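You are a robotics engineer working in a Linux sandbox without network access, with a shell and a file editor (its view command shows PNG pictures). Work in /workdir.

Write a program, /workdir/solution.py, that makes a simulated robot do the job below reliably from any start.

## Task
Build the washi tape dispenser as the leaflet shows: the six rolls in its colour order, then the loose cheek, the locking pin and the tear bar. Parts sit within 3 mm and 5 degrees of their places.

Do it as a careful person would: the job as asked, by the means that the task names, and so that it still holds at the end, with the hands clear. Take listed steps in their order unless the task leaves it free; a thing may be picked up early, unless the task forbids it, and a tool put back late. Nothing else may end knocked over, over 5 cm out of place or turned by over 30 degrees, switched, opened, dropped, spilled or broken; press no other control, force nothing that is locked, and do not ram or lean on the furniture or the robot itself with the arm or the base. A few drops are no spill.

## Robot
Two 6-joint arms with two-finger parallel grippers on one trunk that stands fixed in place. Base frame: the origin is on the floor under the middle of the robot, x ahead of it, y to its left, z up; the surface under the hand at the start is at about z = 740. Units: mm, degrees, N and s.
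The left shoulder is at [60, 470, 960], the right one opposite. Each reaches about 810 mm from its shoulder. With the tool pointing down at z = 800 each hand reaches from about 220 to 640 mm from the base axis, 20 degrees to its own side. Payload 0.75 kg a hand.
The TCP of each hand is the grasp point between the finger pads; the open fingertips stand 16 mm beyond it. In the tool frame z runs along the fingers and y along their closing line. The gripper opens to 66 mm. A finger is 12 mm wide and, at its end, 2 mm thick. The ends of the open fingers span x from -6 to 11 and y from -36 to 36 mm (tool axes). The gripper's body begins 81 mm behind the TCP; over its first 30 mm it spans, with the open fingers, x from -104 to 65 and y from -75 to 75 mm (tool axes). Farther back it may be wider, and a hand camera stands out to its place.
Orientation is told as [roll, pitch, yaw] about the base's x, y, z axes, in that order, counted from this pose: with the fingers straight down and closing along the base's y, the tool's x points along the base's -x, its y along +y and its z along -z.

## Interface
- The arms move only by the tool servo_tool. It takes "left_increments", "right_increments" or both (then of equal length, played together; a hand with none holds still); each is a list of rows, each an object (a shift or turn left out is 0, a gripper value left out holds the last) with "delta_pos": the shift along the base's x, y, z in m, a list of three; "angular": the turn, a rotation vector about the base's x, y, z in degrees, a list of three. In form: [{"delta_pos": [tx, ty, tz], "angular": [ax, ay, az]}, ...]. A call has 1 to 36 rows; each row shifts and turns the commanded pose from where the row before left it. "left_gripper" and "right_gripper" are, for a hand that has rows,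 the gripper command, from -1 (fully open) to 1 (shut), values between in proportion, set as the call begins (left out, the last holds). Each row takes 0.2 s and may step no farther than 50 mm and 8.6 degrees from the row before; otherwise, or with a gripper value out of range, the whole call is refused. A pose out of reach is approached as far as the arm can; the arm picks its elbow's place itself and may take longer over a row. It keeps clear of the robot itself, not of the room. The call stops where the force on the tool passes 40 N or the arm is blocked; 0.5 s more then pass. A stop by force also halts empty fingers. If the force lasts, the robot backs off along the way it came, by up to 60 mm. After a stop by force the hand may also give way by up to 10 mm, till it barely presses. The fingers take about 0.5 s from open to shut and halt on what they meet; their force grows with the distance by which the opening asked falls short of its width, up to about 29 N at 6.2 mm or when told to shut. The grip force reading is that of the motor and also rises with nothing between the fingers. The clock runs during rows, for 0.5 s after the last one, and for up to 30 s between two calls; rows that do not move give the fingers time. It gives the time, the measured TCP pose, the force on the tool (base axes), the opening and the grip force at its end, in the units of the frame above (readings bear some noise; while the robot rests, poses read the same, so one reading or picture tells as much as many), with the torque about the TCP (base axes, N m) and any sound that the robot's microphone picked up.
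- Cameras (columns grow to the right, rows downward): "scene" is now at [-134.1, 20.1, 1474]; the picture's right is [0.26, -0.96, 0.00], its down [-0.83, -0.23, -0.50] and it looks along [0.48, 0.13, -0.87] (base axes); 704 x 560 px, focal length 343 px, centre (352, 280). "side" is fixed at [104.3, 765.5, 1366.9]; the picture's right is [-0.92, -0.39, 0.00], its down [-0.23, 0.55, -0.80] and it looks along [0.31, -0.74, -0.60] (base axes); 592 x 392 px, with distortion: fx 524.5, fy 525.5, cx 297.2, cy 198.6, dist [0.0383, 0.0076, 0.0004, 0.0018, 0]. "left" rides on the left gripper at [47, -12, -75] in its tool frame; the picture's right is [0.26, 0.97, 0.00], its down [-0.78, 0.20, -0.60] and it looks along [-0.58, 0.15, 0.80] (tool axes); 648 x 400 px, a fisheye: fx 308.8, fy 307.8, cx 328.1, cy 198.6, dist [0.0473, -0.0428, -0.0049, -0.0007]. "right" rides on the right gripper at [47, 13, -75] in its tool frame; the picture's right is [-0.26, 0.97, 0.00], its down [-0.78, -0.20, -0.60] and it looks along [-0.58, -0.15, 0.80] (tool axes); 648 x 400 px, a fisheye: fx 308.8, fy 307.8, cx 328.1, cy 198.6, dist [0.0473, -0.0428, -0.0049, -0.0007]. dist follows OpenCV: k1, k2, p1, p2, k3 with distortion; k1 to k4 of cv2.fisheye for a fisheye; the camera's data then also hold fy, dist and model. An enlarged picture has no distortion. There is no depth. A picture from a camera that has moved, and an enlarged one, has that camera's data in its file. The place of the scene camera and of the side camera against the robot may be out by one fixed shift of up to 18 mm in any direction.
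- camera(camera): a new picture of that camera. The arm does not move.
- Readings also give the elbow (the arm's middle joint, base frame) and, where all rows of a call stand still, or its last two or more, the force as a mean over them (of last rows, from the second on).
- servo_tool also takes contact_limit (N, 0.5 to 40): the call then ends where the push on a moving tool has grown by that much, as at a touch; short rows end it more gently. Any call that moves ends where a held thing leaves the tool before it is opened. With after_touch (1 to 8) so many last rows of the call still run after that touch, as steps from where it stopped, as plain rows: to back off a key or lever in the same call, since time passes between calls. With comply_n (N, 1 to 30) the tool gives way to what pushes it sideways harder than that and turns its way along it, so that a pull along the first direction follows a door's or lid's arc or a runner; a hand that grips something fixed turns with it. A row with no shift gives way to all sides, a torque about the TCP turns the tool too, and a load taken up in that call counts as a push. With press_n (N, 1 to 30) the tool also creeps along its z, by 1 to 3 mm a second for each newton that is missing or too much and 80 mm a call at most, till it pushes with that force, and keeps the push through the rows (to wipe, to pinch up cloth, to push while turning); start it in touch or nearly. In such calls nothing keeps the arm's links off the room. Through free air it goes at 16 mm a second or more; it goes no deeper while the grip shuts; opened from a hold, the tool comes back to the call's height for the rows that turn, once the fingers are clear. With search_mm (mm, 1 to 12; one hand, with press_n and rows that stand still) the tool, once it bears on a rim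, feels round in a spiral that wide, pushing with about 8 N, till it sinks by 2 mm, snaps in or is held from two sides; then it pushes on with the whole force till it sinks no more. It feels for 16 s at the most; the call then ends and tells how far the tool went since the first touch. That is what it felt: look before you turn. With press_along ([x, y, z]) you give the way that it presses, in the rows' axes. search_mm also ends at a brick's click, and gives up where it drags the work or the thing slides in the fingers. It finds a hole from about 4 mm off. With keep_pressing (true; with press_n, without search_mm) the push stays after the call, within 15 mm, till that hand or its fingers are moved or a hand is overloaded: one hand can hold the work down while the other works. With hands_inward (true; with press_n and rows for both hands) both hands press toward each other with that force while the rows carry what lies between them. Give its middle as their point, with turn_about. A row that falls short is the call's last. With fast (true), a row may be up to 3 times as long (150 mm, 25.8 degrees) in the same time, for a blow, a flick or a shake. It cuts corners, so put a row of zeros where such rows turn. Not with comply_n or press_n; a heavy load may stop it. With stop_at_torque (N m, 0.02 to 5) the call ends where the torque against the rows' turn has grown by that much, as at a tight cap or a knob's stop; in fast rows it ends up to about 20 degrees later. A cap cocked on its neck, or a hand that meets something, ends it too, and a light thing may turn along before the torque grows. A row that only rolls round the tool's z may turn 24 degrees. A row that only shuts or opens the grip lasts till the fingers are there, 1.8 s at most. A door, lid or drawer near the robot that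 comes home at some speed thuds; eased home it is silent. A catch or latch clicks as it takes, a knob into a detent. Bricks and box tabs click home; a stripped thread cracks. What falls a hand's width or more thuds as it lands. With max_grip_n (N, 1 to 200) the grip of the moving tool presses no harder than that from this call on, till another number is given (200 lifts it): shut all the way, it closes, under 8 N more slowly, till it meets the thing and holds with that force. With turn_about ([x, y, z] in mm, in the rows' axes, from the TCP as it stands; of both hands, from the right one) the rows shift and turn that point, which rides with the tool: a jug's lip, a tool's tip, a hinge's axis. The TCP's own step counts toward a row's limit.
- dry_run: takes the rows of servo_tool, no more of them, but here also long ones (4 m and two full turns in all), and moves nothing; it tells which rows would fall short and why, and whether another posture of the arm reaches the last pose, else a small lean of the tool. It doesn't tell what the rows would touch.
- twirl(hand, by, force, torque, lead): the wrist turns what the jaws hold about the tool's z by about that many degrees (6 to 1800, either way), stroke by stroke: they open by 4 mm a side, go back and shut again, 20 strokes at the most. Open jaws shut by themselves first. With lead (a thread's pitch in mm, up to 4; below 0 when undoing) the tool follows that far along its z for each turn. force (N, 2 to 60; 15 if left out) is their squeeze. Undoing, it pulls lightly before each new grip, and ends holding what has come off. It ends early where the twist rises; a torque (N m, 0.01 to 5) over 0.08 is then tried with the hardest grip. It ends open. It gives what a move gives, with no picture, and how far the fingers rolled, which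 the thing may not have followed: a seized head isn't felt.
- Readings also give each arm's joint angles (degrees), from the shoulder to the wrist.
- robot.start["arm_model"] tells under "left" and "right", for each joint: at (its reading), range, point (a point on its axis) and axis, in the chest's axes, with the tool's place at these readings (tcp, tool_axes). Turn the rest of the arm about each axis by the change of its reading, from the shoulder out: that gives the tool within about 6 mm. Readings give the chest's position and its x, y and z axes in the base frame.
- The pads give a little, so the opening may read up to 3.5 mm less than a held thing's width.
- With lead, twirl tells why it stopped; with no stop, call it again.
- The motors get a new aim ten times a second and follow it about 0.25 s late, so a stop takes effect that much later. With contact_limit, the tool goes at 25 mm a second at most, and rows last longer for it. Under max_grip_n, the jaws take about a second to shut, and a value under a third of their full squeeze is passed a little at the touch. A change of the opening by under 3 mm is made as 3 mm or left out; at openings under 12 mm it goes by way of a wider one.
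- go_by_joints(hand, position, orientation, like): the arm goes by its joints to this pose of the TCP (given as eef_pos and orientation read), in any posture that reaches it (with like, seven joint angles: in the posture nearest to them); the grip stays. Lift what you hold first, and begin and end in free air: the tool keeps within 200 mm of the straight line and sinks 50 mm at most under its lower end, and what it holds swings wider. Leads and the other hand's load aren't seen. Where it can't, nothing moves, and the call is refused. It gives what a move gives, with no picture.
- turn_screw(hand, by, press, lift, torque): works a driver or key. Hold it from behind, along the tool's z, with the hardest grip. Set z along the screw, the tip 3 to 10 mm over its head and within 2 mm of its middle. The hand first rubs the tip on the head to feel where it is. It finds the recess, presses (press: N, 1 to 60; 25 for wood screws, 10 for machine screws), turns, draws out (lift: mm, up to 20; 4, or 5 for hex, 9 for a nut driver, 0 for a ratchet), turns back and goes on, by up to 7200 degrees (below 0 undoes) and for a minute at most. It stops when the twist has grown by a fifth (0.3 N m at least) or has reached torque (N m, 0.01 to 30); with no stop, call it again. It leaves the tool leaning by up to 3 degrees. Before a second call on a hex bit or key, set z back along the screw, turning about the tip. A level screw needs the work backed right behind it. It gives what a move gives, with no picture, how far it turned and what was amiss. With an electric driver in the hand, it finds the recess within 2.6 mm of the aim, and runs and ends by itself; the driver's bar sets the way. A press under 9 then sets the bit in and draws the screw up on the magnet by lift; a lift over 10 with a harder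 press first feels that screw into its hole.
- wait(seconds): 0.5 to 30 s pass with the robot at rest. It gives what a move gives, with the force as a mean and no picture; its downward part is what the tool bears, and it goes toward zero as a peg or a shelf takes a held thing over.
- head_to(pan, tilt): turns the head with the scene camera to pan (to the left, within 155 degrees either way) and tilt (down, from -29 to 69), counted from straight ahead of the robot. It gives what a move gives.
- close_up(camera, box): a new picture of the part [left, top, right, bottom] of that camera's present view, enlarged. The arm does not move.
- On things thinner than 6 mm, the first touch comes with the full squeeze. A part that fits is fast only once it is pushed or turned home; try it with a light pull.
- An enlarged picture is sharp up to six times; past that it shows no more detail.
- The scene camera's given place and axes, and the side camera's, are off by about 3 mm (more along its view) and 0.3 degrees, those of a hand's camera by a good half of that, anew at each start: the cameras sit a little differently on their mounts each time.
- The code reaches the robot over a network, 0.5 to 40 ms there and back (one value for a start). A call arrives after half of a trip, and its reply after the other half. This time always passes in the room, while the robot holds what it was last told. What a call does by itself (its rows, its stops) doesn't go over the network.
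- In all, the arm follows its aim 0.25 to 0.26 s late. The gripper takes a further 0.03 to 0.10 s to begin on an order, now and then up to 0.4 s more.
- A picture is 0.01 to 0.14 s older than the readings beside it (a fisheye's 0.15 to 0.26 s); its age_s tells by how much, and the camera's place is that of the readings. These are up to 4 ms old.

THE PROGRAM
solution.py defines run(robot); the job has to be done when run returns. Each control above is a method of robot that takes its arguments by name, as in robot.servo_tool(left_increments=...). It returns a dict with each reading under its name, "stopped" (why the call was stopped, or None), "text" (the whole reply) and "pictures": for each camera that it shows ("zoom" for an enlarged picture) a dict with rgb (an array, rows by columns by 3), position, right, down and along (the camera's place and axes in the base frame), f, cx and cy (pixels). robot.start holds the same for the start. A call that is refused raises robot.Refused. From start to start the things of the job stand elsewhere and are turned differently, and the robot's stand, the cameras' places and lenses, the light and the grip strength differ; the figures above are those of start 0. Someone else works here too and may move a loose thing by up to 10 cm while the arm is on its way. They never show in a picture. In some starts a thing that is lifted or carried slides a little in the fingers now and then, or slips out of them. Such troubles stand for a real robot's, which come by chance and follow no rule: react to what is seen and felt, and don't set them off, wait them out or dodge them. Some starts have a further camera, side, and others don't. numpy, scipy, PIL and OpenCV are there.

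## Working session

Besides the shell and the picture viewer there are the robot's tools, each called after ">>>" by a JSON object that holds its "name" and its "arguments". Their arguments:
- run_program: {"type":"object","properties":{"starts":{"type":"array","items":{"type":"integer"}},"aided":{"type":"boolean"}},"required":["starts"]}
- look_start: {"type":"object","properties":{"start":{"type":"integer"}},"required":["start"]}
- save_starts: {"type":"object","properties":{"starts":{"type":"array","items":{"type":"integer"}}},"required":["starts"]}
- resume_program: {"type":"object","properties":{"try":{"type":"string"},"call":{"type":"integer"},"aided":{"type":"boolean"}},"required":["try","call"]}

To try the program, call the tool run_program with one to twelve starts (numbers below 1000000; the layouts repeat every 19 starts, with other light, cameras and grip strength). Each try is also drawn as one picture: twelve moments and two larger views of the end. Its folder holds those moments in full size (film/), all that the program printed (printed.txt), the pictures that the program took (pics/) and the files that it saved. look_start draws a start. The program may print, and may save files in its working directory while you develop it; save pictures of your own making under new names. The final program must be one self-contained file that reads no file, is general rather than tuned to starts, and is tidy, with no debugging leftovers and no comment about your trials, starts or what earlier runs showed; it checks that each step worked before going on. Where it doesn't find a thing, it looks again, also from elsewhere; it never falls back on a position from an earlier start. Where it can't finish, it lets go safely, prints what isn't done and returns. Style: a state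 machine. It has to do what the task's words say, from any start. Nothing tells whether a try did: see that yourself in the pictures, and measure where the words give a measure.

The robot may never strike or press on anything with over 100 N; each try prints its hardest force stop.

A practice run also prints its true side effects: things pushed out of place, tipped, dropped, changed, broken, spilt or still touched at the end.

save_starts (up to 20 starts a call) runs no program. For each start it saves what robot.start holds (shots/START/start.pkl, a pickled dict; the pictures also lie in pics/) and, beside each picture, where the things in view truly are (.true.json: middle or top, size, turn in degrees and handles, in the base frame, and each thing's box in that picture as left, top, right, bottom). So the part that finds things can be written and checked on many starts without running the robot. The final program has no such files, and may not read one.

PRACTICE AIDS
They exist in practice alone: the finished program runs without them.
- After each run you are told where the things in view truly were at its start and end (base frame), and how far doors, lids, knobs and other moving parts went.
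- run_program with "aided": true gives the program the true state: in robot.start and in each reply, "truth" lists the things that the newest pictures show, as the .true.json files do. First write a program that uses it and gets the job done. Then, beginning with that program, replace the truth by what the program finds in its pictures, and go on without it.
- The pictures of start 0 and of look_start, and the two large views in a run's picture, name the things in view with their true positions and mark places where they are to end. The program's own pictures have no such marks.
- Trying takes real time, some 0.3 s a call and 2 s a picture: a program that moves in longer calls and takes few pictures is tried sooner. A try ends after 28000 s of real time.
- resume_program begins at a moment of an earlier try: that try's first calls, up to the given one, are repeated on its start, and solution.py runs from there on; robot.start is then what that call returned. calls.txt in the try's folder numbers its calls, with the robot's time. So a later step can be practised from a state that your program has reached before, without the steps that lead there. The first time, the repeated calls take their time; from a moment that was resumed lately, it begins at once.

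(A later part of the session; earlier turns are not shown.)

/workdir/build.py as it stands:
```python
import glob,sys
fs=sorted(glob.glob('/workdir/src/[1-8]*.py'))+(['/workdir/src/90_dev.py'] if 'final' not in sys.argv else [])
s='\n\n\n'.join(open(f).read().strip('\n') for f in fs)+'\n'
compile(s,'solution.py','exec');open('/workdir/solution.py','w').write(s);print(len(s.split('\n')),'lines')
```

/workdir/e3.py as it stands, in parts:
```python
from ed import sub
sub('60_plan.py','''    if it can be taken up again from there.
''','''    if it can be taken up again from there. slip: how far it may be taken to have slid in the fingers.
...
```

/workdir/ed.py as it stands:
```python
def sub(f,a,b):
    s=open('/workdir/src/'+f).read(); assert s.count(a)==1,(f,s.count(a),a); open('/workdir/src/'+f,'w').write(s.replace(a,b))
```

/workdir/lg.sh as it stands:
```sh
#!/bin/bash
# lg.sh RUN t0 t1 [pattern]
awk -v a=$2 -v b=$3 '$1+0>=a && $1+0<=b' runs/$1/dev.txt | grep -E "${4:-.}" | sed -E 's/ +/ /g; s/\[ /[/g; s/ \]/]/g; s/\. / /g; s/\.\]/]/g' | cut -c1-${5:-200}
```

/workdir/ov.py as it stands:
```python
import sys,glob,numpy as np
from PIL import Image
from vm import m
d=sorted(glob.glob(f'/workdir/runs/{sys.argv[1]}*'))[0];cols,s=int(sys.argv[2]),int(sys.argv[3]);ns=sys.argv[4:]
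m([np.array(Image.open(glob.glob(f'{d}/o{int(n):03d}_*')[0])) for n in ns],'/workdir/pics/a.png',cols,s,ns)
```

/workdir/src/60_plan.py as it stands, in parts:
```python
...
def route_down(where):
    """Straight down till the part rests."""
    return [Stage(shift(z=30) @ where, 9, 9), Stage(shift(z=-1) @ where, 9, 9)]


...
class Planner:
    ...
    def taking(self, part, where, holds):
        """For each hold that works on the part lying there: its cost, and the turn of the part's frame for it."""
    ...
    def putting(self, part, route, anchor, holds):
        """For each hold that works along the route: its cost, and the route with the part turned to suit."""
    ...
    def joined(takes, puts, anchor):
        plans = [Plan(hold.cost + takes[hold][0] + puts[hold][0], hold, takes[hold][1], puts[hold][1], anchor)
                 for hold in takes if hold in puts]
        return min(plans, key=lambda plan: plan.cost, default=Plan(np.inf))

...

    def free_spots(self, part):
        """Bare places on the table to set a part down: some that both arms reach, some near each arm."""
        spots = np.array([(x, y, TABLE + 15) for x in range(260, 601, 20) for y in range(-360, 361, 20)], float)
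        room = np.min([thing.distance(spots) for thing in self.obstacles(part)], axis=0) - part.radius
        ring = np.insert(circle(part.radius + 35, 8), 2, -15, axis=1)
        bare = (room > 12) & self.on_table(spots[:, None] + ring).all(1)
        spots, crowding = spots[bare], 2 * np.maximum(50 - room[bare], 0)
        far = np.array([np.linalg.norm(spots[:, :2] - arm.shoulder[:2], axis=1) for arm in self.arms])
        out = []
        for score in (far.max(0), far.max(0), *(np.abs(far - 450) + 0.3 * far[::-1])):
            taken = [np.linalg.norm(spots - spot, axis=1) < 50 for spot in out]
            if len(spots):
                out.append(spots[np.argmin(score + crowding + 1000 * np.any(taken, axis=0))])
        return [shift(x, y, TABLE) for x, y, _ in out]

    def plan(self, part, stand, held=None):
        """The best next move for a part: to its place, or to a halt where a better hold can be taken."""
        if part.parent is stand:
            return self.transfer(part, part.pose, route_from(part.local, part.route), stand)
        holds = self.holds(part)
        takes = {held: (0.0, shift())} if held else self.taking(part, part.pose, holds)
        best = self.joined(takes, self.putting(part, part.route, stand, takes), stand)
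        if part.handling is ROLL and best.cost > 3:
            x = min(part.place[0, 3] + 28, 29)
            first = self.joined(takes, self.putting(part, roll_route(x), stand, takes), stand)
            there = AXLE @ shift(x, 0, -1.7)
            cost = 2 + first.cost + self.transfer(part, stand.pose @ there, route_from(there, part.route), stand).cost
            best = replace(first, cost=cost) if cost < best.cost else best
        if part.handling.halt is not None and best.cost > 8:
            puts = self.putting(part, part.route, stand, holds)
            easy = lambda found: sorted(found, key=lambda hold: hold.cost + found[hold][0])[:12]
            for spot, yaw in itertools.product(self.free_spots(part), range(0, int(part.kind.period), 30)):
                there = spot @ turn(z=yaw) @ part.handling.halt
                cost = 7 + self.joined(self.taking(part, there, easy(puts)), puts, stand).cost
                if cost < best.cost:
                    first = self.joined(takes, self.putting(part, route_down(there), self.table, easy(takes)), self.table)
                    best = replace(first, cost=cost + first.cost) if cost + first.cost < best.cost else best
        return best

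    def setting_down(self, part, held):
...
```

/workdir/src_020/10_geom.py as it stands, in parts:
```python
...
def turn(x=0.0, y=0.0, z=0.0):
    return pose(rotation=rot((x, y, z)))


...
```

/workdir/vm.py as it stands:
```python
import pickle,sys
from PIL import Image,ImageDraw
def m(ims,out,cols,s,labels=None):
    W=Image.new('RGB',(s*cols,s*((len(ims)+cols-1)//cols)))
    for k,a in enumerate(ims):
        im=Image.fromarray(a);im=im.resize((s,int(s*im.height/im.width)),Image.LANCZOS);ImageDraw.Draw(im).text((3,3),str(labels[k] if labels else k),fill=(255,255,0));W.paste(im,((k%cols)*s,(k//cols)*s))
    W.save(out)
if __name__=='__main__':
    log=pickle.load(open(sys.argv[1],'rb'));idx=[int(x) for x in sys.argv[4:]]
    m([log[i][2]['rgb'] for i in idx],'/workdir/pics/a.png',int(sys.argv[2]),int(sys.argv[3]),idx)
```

View /workdir/pics/a.png

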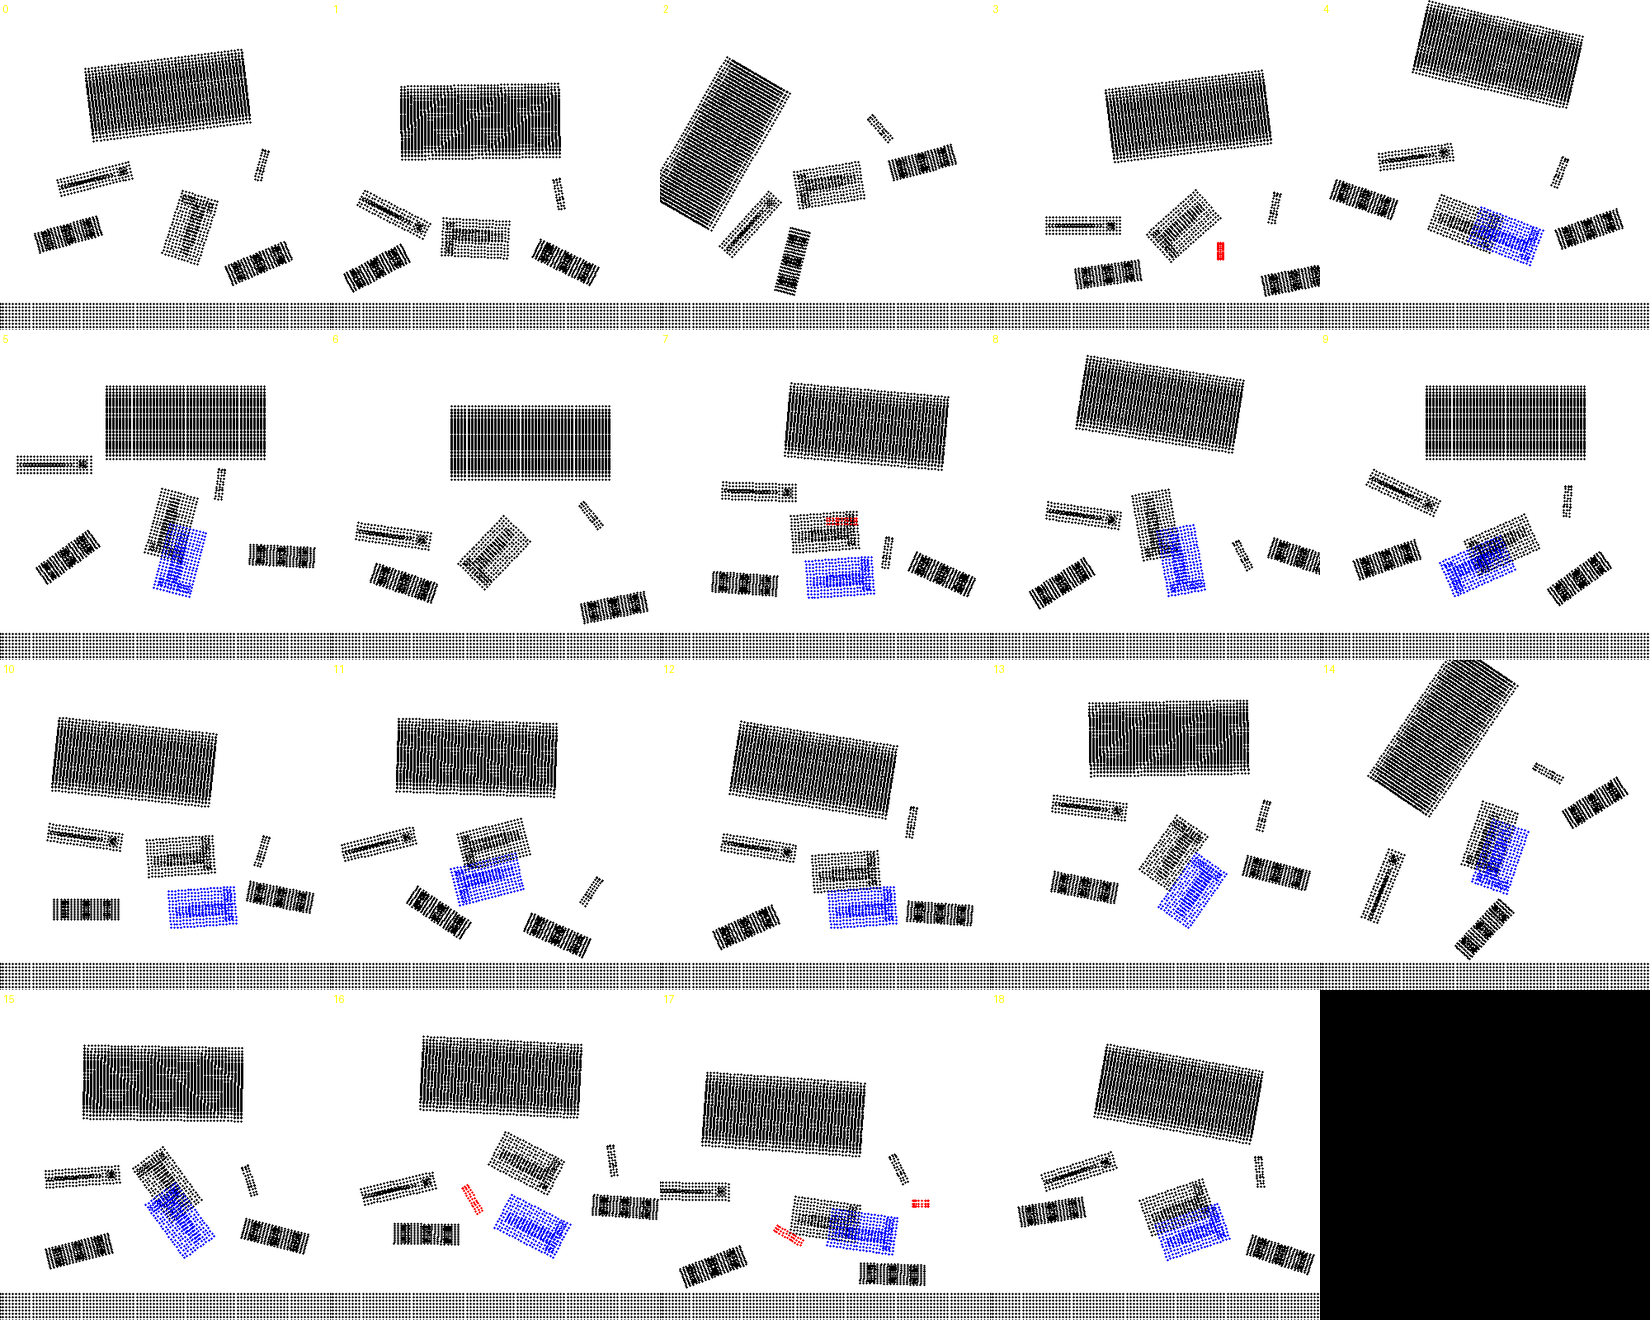

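```bash
cd /workdir && cat > e5.py <<'EOF'
from ed import sub
sub('60_plan.py','''    def free_spots(self, part):
        """Bare places on the table to set a part down: some that both arms reach, some near each arm."""
''','''    def free_spots(self, part, rounds=1):
        """Bare places on the table to set a part down; in each round two that both arms reach, and one near each arm."""
''')
sub('60_plan.py','''        for score in (far.max(0), far.max(0), *(np.abs(far - 450) + 0.3 * far[::-1])):
            taken = [np.linalg.norm(spots - spot, axis=1) < 50 for spot in out]
''','''        for score in (far.max(0), far.max(0), *(np.abs(far - 450) + 0.3 * far[::-1])) * rounds:
            taken = [np.linalg.norm(spots - spot, axis=1) < 35 for spot in out]
''')
sub('60_plan.py','''            easy = lambda found: sorted(found, key=lambda hold: hold.cost + found[hold][0])[:12]
            for spot, yaw in itertools.product(self.free_spots(part), range(0, int(part.kind.period), 30)):
                there = spot @ turn(z=yaw) @ part.handling.halt
                cost = 7 + self.joined(self.taking(part, there, easy(puts)), puts, stand).cost
                if cost < best.cost:
                    first = self.joined(takes, self.putting(part, route_down(there), self.table, easy(takes)), self.table)
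                    best = replace(first, cost=cost + first.cost) if cost + first.cost < best.cost else best
        return best
''','''            for rounds, count in ((1, 12), (4, 40)):
                firsts, seconds = (sorted(found, key=lambda hold: hold.cost + found[hold][0])[:count] for found in (takes, puts))
                for spot, yaw in itertools.product(self.free_spots(part, rounds), range(0, int(part.kind.period), 30)):
                    there = spot @ turn(z=yaw) @ part.handling.halt
                    cost = 7 + self.joined(self.taking(part, there, seconds), puts, stand).cost
                    if cost < best.cost:
                        first = self.joined(takes, self.putting(part, route_down(there), self.table, firsts), self.table)
                        best = replace(first, cost=cost + first.cost) if cost + first.cost < best.cost else best
                if best.cost < 13:
                    break
        return best
''')
EOF
python3 e5.py && python3 build.py && DRAW=1 python3 p1.py 3 4 7 14 16 17 | cut -c1-150
```

```text
1877 lines
 3  387  -21   -48 | r1.3 r1.3 lT8.1r0.7 r0.9 r4.3 r1.1 r1.5 l3.9 l0.2 676 625 551 518 14s
 4  360    0    69 | r5.0l1.1 l0.6 l0.6 r4.5l0.6 l0.6 r6.2 rT12.1l0.1 l0.5 l0.6 112.0 left 0.0 12s
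 7  330   15    94 | r4.1l1.2 l0.6 l0.6 r3.0 l0.6 r2.9 rT9.4l0.6 l0.3 l0.0 127.0 left 0.2 7s
14  465   15   -19 | r4.2 r2.7 r5.0 r3.1 r2.8 r2.8 r8.6 l4.5 l1.0 55.0 left 0.9 8s
16  360  -45    63 | r4.4r1.1 l0.9 l0.7 r2.8 l0.7 r2.8 rT11.1l0.9 l0.2 l5.4 169.0 right 1.6 9s
17  345  -45    82 | rT12.9r3.4 l0.9 l1.7 r2.4 l0.7 l2.7 rT10.1l0.2 l0.0 l1.5 104.0 left 0.2 12s
```

>>> {"name": "run_program", "arguments": {"starts": [21,22,23,26,28,31,33,35]}}

```text
start 21: the program ran to its end; ended at 328 s after 259 calls; force stops 0; side effects: none; picture: runs/021_start21/film.png
truly, at the start (base frame, mm): dispenser stand middle [497.0, 44.0, 782.0], turned -81.0 degrees; washi roll middle [556.0, -206.0, 767.0], turned -75.0 degrees; washi roll middle [347.0, 129.0, 767.0], turned -14.0 degrees; washi roll middle [240.0, 155.0, 767.0], turned -14.0 degrees; washi roll middle [570.0, -259.0, 767.0], turned -75.0 degrees; washi roll middle [293.0, 142.0, 767.0], turned -14.0 degrees; washi roll middle [541.0, -153.0, 767.0], turned -75.0 degrees; loose cheek middle [647.0, -92.0, 776.0], turned -49.0 degrees; locking pin middle [448.0, 203.0, 790.0], turned -42.0 degrees; tear bar middle [375.0, 268.0, 776.0], turned -42.0 degrees; roll rest middle [293.0, 142.0, 745.0], turned -14.0 degrees; parts block middle [392.0, 253.0, 753.0], turned -42.0 degrees; roll rest middle [556.0, -206.0, 745.0], turned -75.0 degrees; leaflet middle [603.0, 331.0, 873.0], turned -31.0 degrees
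truly, at the end (base frame, mm): dispenser stand middle [498.0, 45.0, 782.0], turned -80.0 degrees; washi roll middle [556.0, -206.0, 767.0], turned -75.0 degrees; washi roll middle [347.0, 129.0, 767.0], turned -14.0 degrees; washi roll middle [240.0, 155.0, 767.0], turned -14.0 degrees; washi roll middle [570.0, -259.0, 767.0], turned -75.0 degrees; washi roll middle [293.0, 142.0, 767.0], turned -14.0 degrees; washi roll middle [541.0, -153.0, 767.0], turned -75.0 degrees; loose cheek middle [502.0, 2.0, 788.0], turned -80.0 degrees; locking pin middle [515.0, -9.0, 798.0], turned -1.0 degrees; tear bar middle [464.0, 51.0, 800.0], turned -80.0 degrees; parts block middle [392.0, 254.0, 753.0], turned -42.0 degrees; leaflet middle [603.0, 331.0, 873.0], turned -31.0 degrees; roll rest middle [293.0, 142.0, 745.0], turned -14.0 degrees
The dispenser is built.
calls 259 looks 39 cpu 38

start 22: the program ran to its end; ended at 340 s after 243 calls; force stops 0; side effects: none; picture: runs/021_start22/film.png
truly, at the start (base frame, mm): dispenser stand middle [387.0, -21.0, 782.0], turned -48.0 degrees; washi roll middle [243.0, -319.0, 767.0], turned -79.0 degrees; washi roll middle [266.0, 126.0, 767.0], turned -82.0 degrees; washi roll middle [251.0, 235.0, 767.0], turned -82.0 degrees; washi roll middle [254.0, -373.0, 767.0], turned -79.0 degrees; washi roll middle [258.0, 180.0, 767.0], turned -82.0 degrees; washi roll middle [233.0, -265.0, 767.0], turned -79.0 degrees; loose cheek middle [435.0, -264.0, 776.0], turned -101.0 degrees; locking pin middle [388.0, 171.0, 790.0], turned -90.0 degrees; tear bar middle [389.0, 269.0, 776.0], turned -90.0 degrees; roll rest middle [243.0, -319.0, 745.0], turned -79.0 degrees; roll rest middle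 [258.0, 180.0, 745.0], turned -82.0 degrees; parts block middle [389.0, 246.0, 753.0], turned -90.0 degrees; leaflet middle [673.0, -35.0, 873.0], turned -83.0 degrees
truly, at the end (base frame, mm): dispenser stand middle [372.0, 14.0, 782.0], turned -47.0 degrees; washi roll middle [243.0, -319.0, 767.0], turned -79.0 degrees; washi roll middle [266.0, 126.0, 767.0], turned -82.0 degrees; washi roll middle [251.0, 235.0, 767.0], turned -82.0 degrees; washi roll middle [254.0, -373.0, 767.0], turned -79.0 degrees; washi roll middle [258.0, 180.0, 767.0], turned -82.0 degrees; washi roll middle [233.0, -265.0, 767.0], turned -79.0 degrees; loose cheek middle [399.0, -19.0, 788.0], turned -46.0 degrees; locking pin middle [476.0, 354.0, 746.0], turned 91.0 degrees; tear bar middle [389.0, 269.0, 776.0], turned -90.0 degrees; roll rest middle [243.0, -319.0, 745.0], turned -79.0 degrees; parts block middle [389.0, 246.0, 753.0], turned -90.0 degrees; roll rest middle [258.0, 180.0, 745.0], turned -82.0 degrees
[pin c158 n19] carry: the stand is not where it was
[pin c171 n22] carry: the stand is not where it was
[pin c184 n25] carry: the stand is not where it was
[pin c216 n26] prepare: no arm can take the pin
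[pin c225 n28] prepare: no arm can take the pin
[pin c234 n30] prepare: no arm can take the pin
Not in place: pin, tear bar
calls 243 looks 32 cpu 77

start 23: the program ran to its end; ended at 452 s after 321 calls; force stops 0; side effects: none; picture: runs/021_start23/film.png
truly, at the start (base frame, mm): dispenser stand middle [393.0, 107.0, 782.0], turned 69.0 degrees; washi roll middle [379.0, -223.0, 767.0], turned -71.0 degrees; washi roll middle [439.0, 326.0, 767.0], turned -109.0 degrees; washi roll middle [476.0, 430.0, 767.0], turned -109.0 degrees; washi roll middle [397.0, -275.0, 767.0], turned -71.0 degrees; washi roll middle [458.0, 378.0, 767.0], turned -109.0 degrees; washi roll middle [361.0, -171.0, 767.0], turned -71.0 degrees; loose cheek middle [530.0, -145.0, 776.0], turned -111.0 degrees; locking pin middle [582.0, 164.0, 790.0], turned -82.0 degrees; tear bar middle [568.0, 261.0, 776.0], turned -82.0 degrees; roll rest middle [379.0, -223.0, 745.0], turned -71.0 degrees
truly, at the end (base frame, mm): dispenser stand middle [373.0, -13.0, 782.0], turned 63.0 degrees; washi roll middle [379.0, -223.0, 767.0], turned -71.0 degrees; washi roll middle [439.0, 326.0, 767.0], turned -109.0 degrees; washi roll middle [476.0, 430.0, 767.0], turned -109.0 degrees; washi roll middle [397.0, -275.0, 767.0], turned -71.0 degrees; washi roll middle [458.0, 378.0, 767.0], turned -109.0 degrees; washi roll middle [361.0, -171.0, 767.0], turned -71.0 degrees; loose cheek middle [395.0, 24.0, 788.0], turned 63.0 degrees; locking pin middle [391.0, 39.0, 798.0], turned 175.0 degrees; tear bar middle [396.0, -39.0, 800.0], turned -116.0 degrees; roll rest middle [458.0, 378.0, 745.0], turned -109.0 degrees; roll rest middle [379.0, -223.0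, 745.0], turned -71.0 degrees; parts block middle [572.0, 240.0, 753.0], turned -83.0 degrees
[cheek c21 n3] draw_near: the stand is not where it was
The dispenser is built.
calls 321 looks 44 cpu 55

start 26: the program ran to its end; ended at 492 s after 344 calls; force stops 0; side effects: none; picture: runs/021_start26/film.png
truly, at the start (base frame, mm): dispenser stand middle [451.0, 55.0, 782.0], turned 94.0 degrees; washi roll middle [338.0, -257.0, 767.0], turned -114.0 degrees; washi roll middle [309.0, 214.0, 767.0], turned -94.0 degrees; washi roll middle [317.0, 324.0, 767.0], turned -94.0 degrees; washi roll middle [316.0, -307.0, 767.0], turned -114.0 degrees; washi roll middle [313.0, 269.0, 767.0], turned -94.0 degrees; washi roll middle [360.0, -207.0, 767.0], turned -114.0 degrees; loose cheek middle [396.0, -111.0, 776.0], turned -98.0 degrees; locking pin middle [556.0, 155.0, 790.0], turned -92.0 degrees; tear bar middle [559.0, 253.0, 776.0], turned -92.0 degrees; roll rest middle [338.0, -257.0, 745.0], turned -114.0 degrees; roll rest middle [313.0, 269.0, 745.0], turned -94.0 degrees; parts block middle [558.0, 230.0, 753.0], turned -92.0 degrees; leaflet middle [726.0, -55.0, 873.0], turned -95.0 degrees
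truly, at the end (base frame, mm): dispenser stand middle [311.0, -48.0, 782.0], turned 95.0 degrees; washi roll middle [338.0, -257.0, 767.0], turned -114.0 degrees; washi roll middle [309.0, 214.0, 767.0], turned -94.0 degrees; washi roll middle [317.0, 324.0, 767.0], turned -94.0 degrees; washi roll middle [316.0, -307.0, 767.0], turned -114.0 degrees; washi roll middle [313.0, 269.0, 767.0], turned -94.0 degrees; washi roll middle [360.0, -207.0, 767.0], turned -114.0 degrees; loose cheek middle [310.0, -3.0, 788.0], turned 95.0 degrees; locking pin middle [299.0, 7.0, 798.0], turned 120.0 degrees; tear bar middle [343.0, -56.0, 800.0], turned -86.0 degrees; roll rest middle [313.0, 269.0, 745.0], turned -94.0 degrees; roll rest middle [338.0, -257.0, 745.0], turned -114.0 degrees; parts block middle [559.0, 230.0, 753.0], turned -92.0 degrees
[pin c224 n26] pick: the pin is not seen in the left hand
The dispenser is built.
calls 344 looks 49 cpu 57

start 28: the program ran to its end; ended at 376 s after 277 calls; force stops 0; side effects: none; picture: runs/021_start28/film.png
truly, at the start (base frame, mm): dispenser stand middle [417.0, 9.0, 782.0], turned -66.0 degrees; washi roll middle [327.0, -197.0, 767.0], turned -54.0 degrees; washi roll middle [395.0, 264.0, 767.0], turned -71.0 degrees; washi roll middle [360.0, 368.0, 767.0], turned -71.0 degrees; washi roll middle [359.0, -242.0, 767.0], turned -54.0 degrees; washi roll middle [377.0, 316.0, 767.0], turned -71.0 degrees; washi roll middle [294.0, -153.0, 767.0], turned -54.0 degrees; loose cheek middle [533.0, -166.0, 776.0], turned -94.0 degrees; locking pin middle [524.0, 204.0, 790.0], turned -115.0 degrees; tear bar middle [565.0, 293.0, 776.0], turned -115.0 degrees; roll rest middle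 [327.0, -197.0, 745.0], turned -54.0 degrees; roll rest middle [377.0, 316.0, 745.0], turned -71.0 degrees; parts block middle [556.0, 272.0, 753.0], turned -115.0 degrees; leaflet middle [762.0, -32.0, 873.0], turned -92.0 degrees
truly, at the end (base frame, mm): dispenser stand middle [342.0, 74.0, 782.0], turned -66.0 degrees; washi roll middle [327.0, -197.0, 767.0], turned -54.0 degrees; washi roll middle [395.0, 264.0, 767.0], turned -71.0 degrees; washi roll middle [360.0, 368.0, 767.0], turned -71.0 degrees; washi roll middle [359.0, -242.0, 767.0], turned -54.0 degrees; washi roll middle [377.0, 316.0, 767.0], turned -71.0 degrees; washi roll middle [294.0, -153.0, 767.0], turned -54.0 degrees; loose cheek middle [356.0, 34.0, 788.0], turned -66.0 degrees; locking pin middle [371.0, 27.0, 798.0], turned -77.0 degrees; tear bar middle [307.0, 71.0, 800.0], turned -66.0 degrees; roll rest middle [377.0, 316.0, 745.0], turned -71.0 degrees; roll rest middle [327.0, -197.0, 745.0], turned -54.0 degrees; parts block middle [557.0, 272.0, 753.0], turned -115.0 degrees
[pin c175 n22] pick: the pin is not seen in the left hand
The dispenser is built.
calls 277 looks 42 cpu 48

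start 31: the program ran to its end; ended at 833 s after 643 calls; force stops 0; side effects: none; picture: runs/021_start31/film.png
truly, at the start (base frame, mm): dispenser stand middle [425.0, -1.0, 782.0], turned 94.0 degrees; washi roll middle [314.0, -251.0, 767.0], turned -94.0 degrees; washi roll middle [300.0, 215.0, 767.0], turned -66.0 degrees; washi roll middle [255.0, 315.0, 767.0], turned -66.0 degrees; washi roll middle [310.0, -306.0, 767.0], turned -94.0 degrees; washi roll middle [277.0, 265.0, 767.0], turned -66.0 degrees; washi roll middle [318.0, -197.0, 767.0], turned -94.0 degrees; loose cheek middle [557.0, -176.0, 776.0], turned -99.0 degrees; locking pin middle [477.0, 157.0, 790.0], turned -99.0 degrees; tear bar middle [492.0, 254.0, 776.0], turned -99.0 degrees; roll rest middle [277.0, 265.0, 745.0], turned -66.0 degrees; parts block middle [488.0, 232.0, 753.0], turned -99.0 degrees; roll rest middle [314.0, -251.0, 745.0], turned -94.0 degrees; leaflet middle [690.0, 87.0, 873.0], turned -99.0 degrees
truly, at the end (base frame, mm): dispenser stand middle [305.0, -47.0, 782.0], turned 96.0 degrees; washi roll middle [314.0, -251.0, 767.0], turned -94.0 degrees; washi roll middle [300.0, 215.0, 767.0], turned -66.0 degrees; washi roll middle [255.0, 315.0, 767.0], turned -66.0 degrees; washi roll middle [310.0, -306.0, 767.0], turned -94.0 degrees; washi roll middle [277.0, 265.0, 767.0], turned -66.0 degrees; washi roll middle [318.0, -197.0, 767.0], turned -94.0 degrees; loose cheek middle [302.0, -4.0, 788.0], turned 95.0 degrees; locking pin middle [449.0, 43.0, 746.0], turned 179.0 degrees; tear bar middle [492.0, 254.0, 776.0], turned -99.0 degrees; roll rest middle [277.0, 265.0, 745.0], turned -66.0 degrees; roll rest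 middle [314.0, -251.0, 745.0], turned -94.0 degrees; parts block middle [488.0, 232.0, 753.0], turned -99.0 degrees
[pin c302 n43] insert: the pin does not go in
[pin c461 n71] insert: the pin does not go in
[pin c565 n88] insert: the left arm cannot reach there
[pin c565 n88] recover: the left arm cannot reach there
[pin c619 n91] pick: the fingers are held up at the pin
[pin c635 n93] prepare: no arm can take the pin
Not in place: pin, tear bar
calls 643 looks 95 cpu 129

start 33: the program ran to its end; ended at 106 s after 95 calls; force stops 0; side effects: none; picture: runs/021_start33/film.png
truly, at the start (base frame, mm): dispenser stand middle [513.0, 42.0, 782.0], turned -19.0 degrees; washi roll middle [609.0, -238.0, 767.0], turned -58.0 degrees; washi roll middle [312.0, 19.0, 767.0], turned -43.0 degrees; washi roll middle [232.0, 95.0, 767.0], turned -43.0 degrees; washi roll middle [638.0, -285.0, 767.0], turned -58.0 degrees; washi roll middle [272.0, 57.0, 767.0], turned -43.0 degrees; washi roll middle [579.0, -192.0, 767.0], turned -58.0 degrees; loose cheek middle [688.0, -113.0, 776.0], turned -28.0 degrees; locking pin middle [457.0, 298.0, 790.0], turned -22.0 degrees; tear bar middle [366.0, 335.0, 776.0], turned -22.0 degrees; roll rest middle [272.0, 57.0, 745.0], turned -43.0 degrees; parts block middle [387.0, 327.0, 753.0], turned -22.0 degrees
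truly, at the end (base frame, mm): dispenser stand middle [463.0, 15.0, 782.0], turned -19.0 degrees; washi roll middle [609.0, -238.0, 767.0], turned -58.0 degrees; washi roll middle [312.0, 19.0, 767.0], turned -43.0 degrees; washi roll middle [232.0, 95.0, 767.0], turned -43.0 degrees; washi roll middle [638.0, -285.0, 767.0], turned -58.0 degrees; washi roll middle [272.0, 57.0, 767.0], turned -43.0 degrees; washi roll middle [579.0, -192.0, 767.0], turned -58.0 degrees; loose cheek middle [688.0, -113.0, 776.0], turned -28.0 degrees; locking pin middle [457.0, 298.0, 790.0], turned -22.0 degrees; tear bar middle [366.0, 335.0, 776.0], turned -22.0 degrees; parts block middle [387.0, 327.0, 753.0], turned -22.0 degrees
[cheek c59 n5] prepare: no arm can take the cheek
[cheek c65 n7] prepare: no arm can take the cheek
[cheek c71 n9] prepare: no arm can take the cheek
[cheek c77 n11] prepare: no arm can take the cheek
[cheek c83 n13] prepare: no arm can take the cheek
[cheek c89 n15] prepare: no arm can take the cheek
Not in place: cheek, pin, tear bar
calls 95 looks 17 cpu 33

start 35: the program ran to its end; ended at 487 s after 349 calls; force stops 0; side effects: none; picture: runs/021_start35/film.png
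truly, at the start (base frame, mm): dispenser stand middle [528.0, -29.0, 782.0], turned 63.0 degrees; washi roll middle [411.0, -292.0, 767.0], turned -94.0 degrees; washi roll middle [337.0, 183.0, 767.0], turned -91.0 degrees; washi roll middle [340.0, 293.0, 767.0], turned -91.0 degrees; washi roll middle [407.0, -347.0, 767.0], turned -94.0 degrees; washi roll middle [339.0, 238.0, 767.0], turned -91.0 degrees; washi roll middle [414.0, -237.0, 767.0], turned -94.0 degrees; loose cheek middle [535.0, -258.0, 776.0], turned -82.0 degrees; locking pin middle [477.0, 238.0, 790.0], turned -77.0 degrees; tear bar middle [455.0, 334.0, 776.0], turned -77.0 degrees; roll rest middle [411.0, -292.0, 745.0], turned -94.0 degrees; roll rest middle [339.0, 238.0, 745.0], turned -91.0 degrees; parts block middle [460.0, 312.0, 753.0], turned -77.0 degrees
truly, at the end (base frame, mm): dispenser stand middle [344.0, -39.0, 782.0], turned 67.0 degrees; washi roll middle [411.0, -292.0, 767.0], turned -94.0 degrees; washi roll middle [337.0, 183.0, 767.0], turned -91.0 degrees; washi roll middle [340.0, 293.0, 767.0], turned -91.0 degrees; washi roll middle [407.0, -347.0, 767.0], turned -94.0 degrees; washi roll middle [339.0, 238.0, 767.0], turned -91.0 degrees; washi roll middle [414.0, -237.0, 767.0], turned -94.0 degrees; loose cheek middle [364.0, 0.0, 788.0], turned 67.0 degrees; locking pin middle [360.0, 14.0, 798.0], turned 3.0 degrees; tear bar middle [369.0, -61.0, 800.0], turned -113.0 degrees; roll rest middle [411.0, -292.0, 745.0], turned -94.0 degrees; parts block middle [458.0, 312.0, 753.0], turned -77.0 degrees; roll rest middle [339.0, 238.0, 745.0], turned -91.0 degrees
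[tear bar c329 n46] insert: the tear bar is not seen in the left hand
The dispenser is built.
calls 349 looks 47 cpu 53
```

```bash
cd /workdir && ./lg.sh 021_start22 0 999 'look|plan|TROUB|inspect' 190 | sed -n '14,40p'; echo; ./lg.sh 021_start31 0 999 'look|plan|TROUB|inspect' 190 | sed -n '18,58p'
```

```text
 139.0 look 14 c114 | sta 0.96/545 | che 0.91/338 || grip [-0.1 0 -0.1 0 -0.3 0] tool [-0.5 -0.4 0.1 -0 -0 -0] at [42.5 6.1 57.5] [0.5 -0.1 -0.2] w 15.3
 162.3 inspect 15 cheek [-0.3 0 0]
 162.3 plan left 2.3 stand [55.2 7 14] lean 27 28 cpu 0.2
 174.6 look 16 c137 | pin 0.94/217 || grip tool [3.1 2.3 1.1 -0.3 0.1 0.3] w 43.5
 177.0 look 17 c139 | pin 0.92/282 || grip tool [0.3 0.1 0.5 0.1 0.2 -0] w 43.5
 194.5 look 18 c155 || grip [-0.1 1.5 -0.2 0 -0 -0.5] tool [0 0 0 0 0 0] w 14.4
 203.6 look 19 c158 | sta 0.93/144 || grip [0 0 0 0 0 0] tool [0 0 0 0 0 0] at [80.5 5.7 90.6] [-0.6 0.2 -10.1] w 14.4
 203.6 TROUBLE Trouble('the stand is not where it was')
 214.0 inspect 20 cheek [-0.3 -0 0]
 214.0 look 21 c168 || grip [0.7 1 0.4 0 0.4 -0.3] tool [0 0 0 0 0 0] w 14.4
 214.0 plan left 1.5 stand [55.2 7 14] lean 1 29 cpu 2.0
 226.1 look 22 c171 | sta 0.93/133 || grip [0 0 0 0 0 0] tool [0 0 0 0 0 0] at [79.6 8.5 91.5] [0.1 0.2 -10] w 14.4
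 226.1 TROUBLE Trouble('the stand is not where it was')
 236.7 inspect 23 cheek [-0.3 -0 0]
 236.7 look 24 c181 | pin 0.97/498 || grip [2 0 0.8 -0.1 -1 0.1] tool [0 0 0 0 0 0] w 14.4
 236.7 plan left 1.5 stand [55.2 7 14] lean 0 28 cpu 2.1
 249.1 look 25 c184 | sta 0.92/123 || grip [0 0 0 0 0 0] tool [0 0 0 0 0 0] at [80.4 8.7 93.6] [0.1 -0 -10] w 14.4
 249.1 TROUBLE Trouble('the stand is not where it was')
 279.2 plan left 0.6 table [479 359.7 739.4] lean 0 0 cpu 0.4
 293.2 inspect 26 cheek [-0.3 -0 0]
 293.2 TROUBLE Trouble('no arm can take the pin')
 293.2 inspect 27 cheek [-0.3 -0 0]
 293.2 TROUBLE Trouble('no arm can take the pin')
 293.2 inspect 29 cheek [-0.3 -0 0]
 293.2 TROUBLE Trouble('no arm can take the pin')
 293.2 inspect 31 cheek [-0.3 -0 0]

 203.9 look 17 c145 | pin 0.78/51 || grip tool [18.6 -0.1 4.1 4.6 4.6 -6.6] w 44.0
 207.4 look 18 c148 | pin 0.84/167 || grip tool [-6.4 1 -0.2 0 -2.5 0.1] w 44.0
 227.8 look 19 c166 | pin 0.66/177 || grip [-0.1 1.3 -1.2 -0 -4.5 0] tool [0 0 0 0 0 0] w 14.3
 236.3 look 20 c168 | sta 0.96/1269 | pin 0.70/185 || grip [-0.4 -1.3 -0.1 0 -0.3 0] tool [-6.2 0.2 0.6 -1.4 -3.6 -1.1] at [79.6 3.9 94.1] [-2.3 3.6 59.4] w 14.3
 245.2 look 21 c175 | sta 0.95/1351 | pin 0.64/125 || grip [0.2 -0.3 0.2 0 0.1 0] tool [-0 -0.1 0.5 -0.1 -0.6 0] at [56.4 5.2 76.1] [-0.3 0.5 60] w 14.3
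 248.0 look 22 c177 | sta 0.95/1333 | pin 0.65/126 || grip [0 -0.1 -0 -0 0 -0] tool [0 -0.1 -0.1 0 -0.1 0] at [56.4 6.2 76] [-0.1 0 60.1] w 14.3
 251.9 look 23 c180 | sta 0.95/1267 | pin 0.62/118 || grip [-0.2 0.1 -0.1 -0 -0.1 -0] tool [0.1 0.3 -0.2 -0.1 -0.1 -0] at [55.6 6.7 69.3] [0.2 0 60.1] w 14.3
 260.2 look 24 c187 | sta 0.96/1297 | pin 0.66/118 || grip [-0 0.6 0 0 -0.3 0] tool [-0.1 0.5 -0.1 -0.1 -0.1 -0] at [54.2 5.9 66.2] [0.3 0.5 59.9] w 14.3
 267.3 look 25 c193 | sta 0.96/1318 | pin 0.85/110 || grip [0 -0.2 0 0 0.1 -0] tool [-0.2 0.1 -0.3 -0.1 -0 -0] at [54.4 5.5 65.9] [0.2 0.8 60] w 14.3
 273.4 look 26 c199 | sta 0.96/1322 | pin 0.80/112 || grip [0.3 -0.1 0.1 0 0.3 0] tool [-0.2 0.1 0.1 -0 -0.1 -0] at [54.2 5.2 65.7] [-0.1 1 59.8] w 14.3
 278.5 look 27 c204 | sta 0.96/1295 | pin 0.59/109 || grip [-0.2 -0.3 -0.1 0 -0.2 0] tool [-0.1 -0.2 -0.3 -0 -0.1 0] at [54.7 6.9 68.4] [0 0.1 59.8] w 14.3
 286.9 look 28 c211 | sta 0.97/1314 | pin 0.62/108 || grip [-0 0.5 0 -0 0.1 -0] tool [-0.1 0.2 0.1 -0.1 -0.1 -0] at [53.3 5.7 65.6] [-0.2 0.8 59.7] w 14.3
 294.1 look 29 c217 | sta 0.96/1365 | pin 0.55/97 || grip [0 -0.1 0.1 0 -0.1 0] tool [-0.1 0 0 -0 0 -0] at [52.7 5.2 65.9] [-0.1 1.1 60] w 14.3
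 301.3 look 30 c223 | sta 0.96/1368 | pin 0.54/97 || grip [-0 0 -0 0 -0.1 0] tool [0.1 -0 0.1 0 -0 0] at [52.6 5.2 66] [-0.1 1 60] w 14.3
 307.5 look 31 c228 | sta 0.96/1304 | pin 0.61/112 || grip [0.1 -0.3 0 0 0.2 0] tool [-0 -0.2 0.2 0.1 -0.1 -0] at [55.5 6.4 68.3] [-0.2 0.2 60.1] w 14.3
 316.1 look 32 c235 | sta 0.94/1392 | pin 0.54/78 || grip [-0.3 -0.1 -0.1 0 -0.4 -0] tool [-0 -0.3 0 -0 -0.1 -0] at [51.8 4.8 67.3] [-0.1 0.7 60] w 14.3
 323.4 look 33 c241 | sta 0.95/1385 | pin 0.50/81 || grip [0.1 0.1 0.1 -0 0.2 -0] tool [-0.2 0.2 0.2 0.1 0 -0] at [51.8 4.3 66.8] [-0.4 1 60] w 14.3
 330.7 look 34 c247 | sta 0.95/1367 | pin 0.63/97 || grip [0.2 0 0.1 0 0.1 0] tool [0 -0.1 -0.1 -0.1 -0.1 0] at [51.9 4.8 65.8] [-0.4 1.2 60] w 14.3
 336.9 look 35 c252 | sta 0.96/1291 | pin 0.72/101 || grip [-0.4 0 -0.2 0 -0.3 0] tool [0 0.1 -0.3 -0 -0.1 0] at [55.6 7.4 69.2] [0.1 -0.1 60.1] w 14.3
 345.4 look 36 c259 | sta 0.97/1342 | pin 0.64/82 || grip [0.1 -0.3 0.1 -0 0.2 -0] tool [-0.2 0.1 0.1 -0.1 -0.1 -0] at [54.1 5.6 66] [-0 0.7 59.9] w 14.3
 352.5 look 37 c265 | sta 0.95/1371 | pin 0.55/85 || grip [-0.1 0.1 -0.1 -0 -0.1 -0] tool [0.2 0.1 0.3 0 -0.1 -0] at [52.6 5.1 65.2] [-0 0.8 60] w 14.6
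 359.6 look 38 c271 | sta 0.95/1342 | pin 0.61/91 || grip [0.1 0.4 0.1 -0 0.1 0] tool [-0.4 0 0 -0.1 0.1 0] at [52.9 5.2 65.5] [-0.2 0.9 60.1] w 14.3
 363.2 look 39 c274 | sta 0.96/1331 | pin 0.69/107 || grip [1.8 0 -0.9 0.1 -6.4 0.2] tool [0.2 -0 -0 0 -0.1 0] at [59.1 14.5 70.1] [3.3 -5.7 59.8] w 14.3
 374.0 look 40 c283 | sta 0.95/1455 | pin 0.60/84 || grip [0 0.1 -0 0 0.1 0] tool [-0.8 -0.4 0.8 0.1 0 -0.2] at [54.9 7.6 70.1] [-0.1 0.3 59.6] w 14.3
 382.3 look 41 c290 | sta 0.95/1448 | pin 0.59/81 || grip [0.3 -0.4 0.3 0 -0 -0] tool [-0.3 -0.2 0.2 0 -0.1 -0.1] at [52.5 6.5 66.2] [0.1 0.9 59.7] w 14.6
 389.5 look 42 c296 | sta 0.95/1441 | pin 0.55/79 || grip [0 -0.1 0 0 0 -0] tool [-0.2 -0.1 -0 -0 -0 -0] at [52.4 6.4 66.2] [0.1 1.1 59.7] w 14.6
 396.7 look 43 c302 | sta 0.95/1448 | pin 0.55/85 || grip [-0.2 0.5 -0.1 -0 -0.3 0] tool [0.3 0.3 0 0.1 0 0] at [52.5 6.8 66.2] [0.1 0.8 60.1] w 14.6
 396.7 TROUBLE Trouble('the pin does not go in')
 420.5 inspect 44 cheek [0.5 0 -0]
 420.5 look 45 c321 | pin 0.64/138 || grip [1.5 1.6 -0.4 0 -2.7 0] tool [0 0 0 0 0 0] w 14.6
 420.5 plan left 0.2 stand [55.2 7 14] lean 2 14 cpu 3.3
 433.9 look 46 c324 | sta 0.95/873 | pin 0.69/147 || grip [-0.6 -1 -0.3 0 -0.3 0] tool [-2.6 2.5 -0.9 -0.3 -1.6 -0.2] at [85.6 2.8 94.3] [-2.4 0.7 -10] w 14.6
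 442.8 look 47 c331 | sta 0.97/820 | pin 0.65/90 || grip [-0.3 0.3 -0.1 0 -0.5 0] tool [0.1 0.1 -0.5 -0.3 -0.5 0.1] at [58.3 5.7 75.4] [-0.6 -0.2 -9.9] w 14.3
 446.2 look 48 c333 | sta 0.95/814 | pin 0.56/75 || grip [0.1 -0.3 0.1 -0 -0 -0] tool [-0.5 0.1 -0.1 -0.1 0.1 -0] at [57.5 6.9 75.8] [0 -0.2 -10] w 14.3
 451.8 look 49 c337 | sta 0.96/798 | pin 0.63/90 || grip [0.2 0.3 0.1 -0 0.3 -0] tool [0.2 0.1 -0 -0.1 -0.1 0] at [55 7.3 69.5] [-0 0.4 -10] w 14.3
 460.4 look 50 c344 | sta 0.97/781 | pin 0.62/86 || grip [0.1 0.1 0.1 -0 0.1 -0] tool [-0.2 -0 -0 -0.1 -0 -0] at [51.9 7.1 65.3] [-0.3 1 -10.1] w 14.3
 468.0 look 51 c350 | sta 0.97/771 | pin 0.78/82 || grip [-0 -0.2 -0 0 0 0] tool [-0.1 -0 -0.1 -0 -0 -0] at [50.8 7 65.5] [-0.4 1.2 -10.2] w 14.3
 474.1 look 52 c356 | sta 0.97/797 | pin 0.79/83 || grip [0.4 -0 1 0 -4.7 0.1] tool [-0.1 -0.1 -0.2 -0 0 0] at [57.2 5.8 64.4] [-0.8 -3.5 -10.4] w 14.3
 480.4 look 53 c362 | sta 0.97/860 | pin 0.60/83 || grip [0 0.2 0 0 -0.1 0] tool [0.3 0.6 -0 0.1 -0.1 0] at [56.6 6.5 68.9] [-0.1 -0.3 -10.1] w 14.3
 483.6 look 54 c364 | sta 0.97/879 | pin 0.63/80 || grip [0.2 -0.2 0.1 0 0.1 0] tool [-0.3 0.9 -0.4 0.3 0.1 0] at [56.8 6.6 69] [-0 -0.3 -10] w 14.3
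 489.0 look 55 c368 | sta 0.97/865 | pin 0.77/65 || grip [-0.1 0.5 -0 -0 -0.1 -0] tool [0.3 -0.9 0.9 -0.4 -0.2 0] at [53.8 7.1 69.7] [-0.2 0.3 -10.1] w 14.6
```

```bash
cd /workdir && python3 ov.py 021_start31 3 520 17 18 19 20 23 24; cp pics/a.png pics/b.png; python3 ov.py 021_start22 3 520 18 19 25 26 27 28
```

```text
(no output)
```

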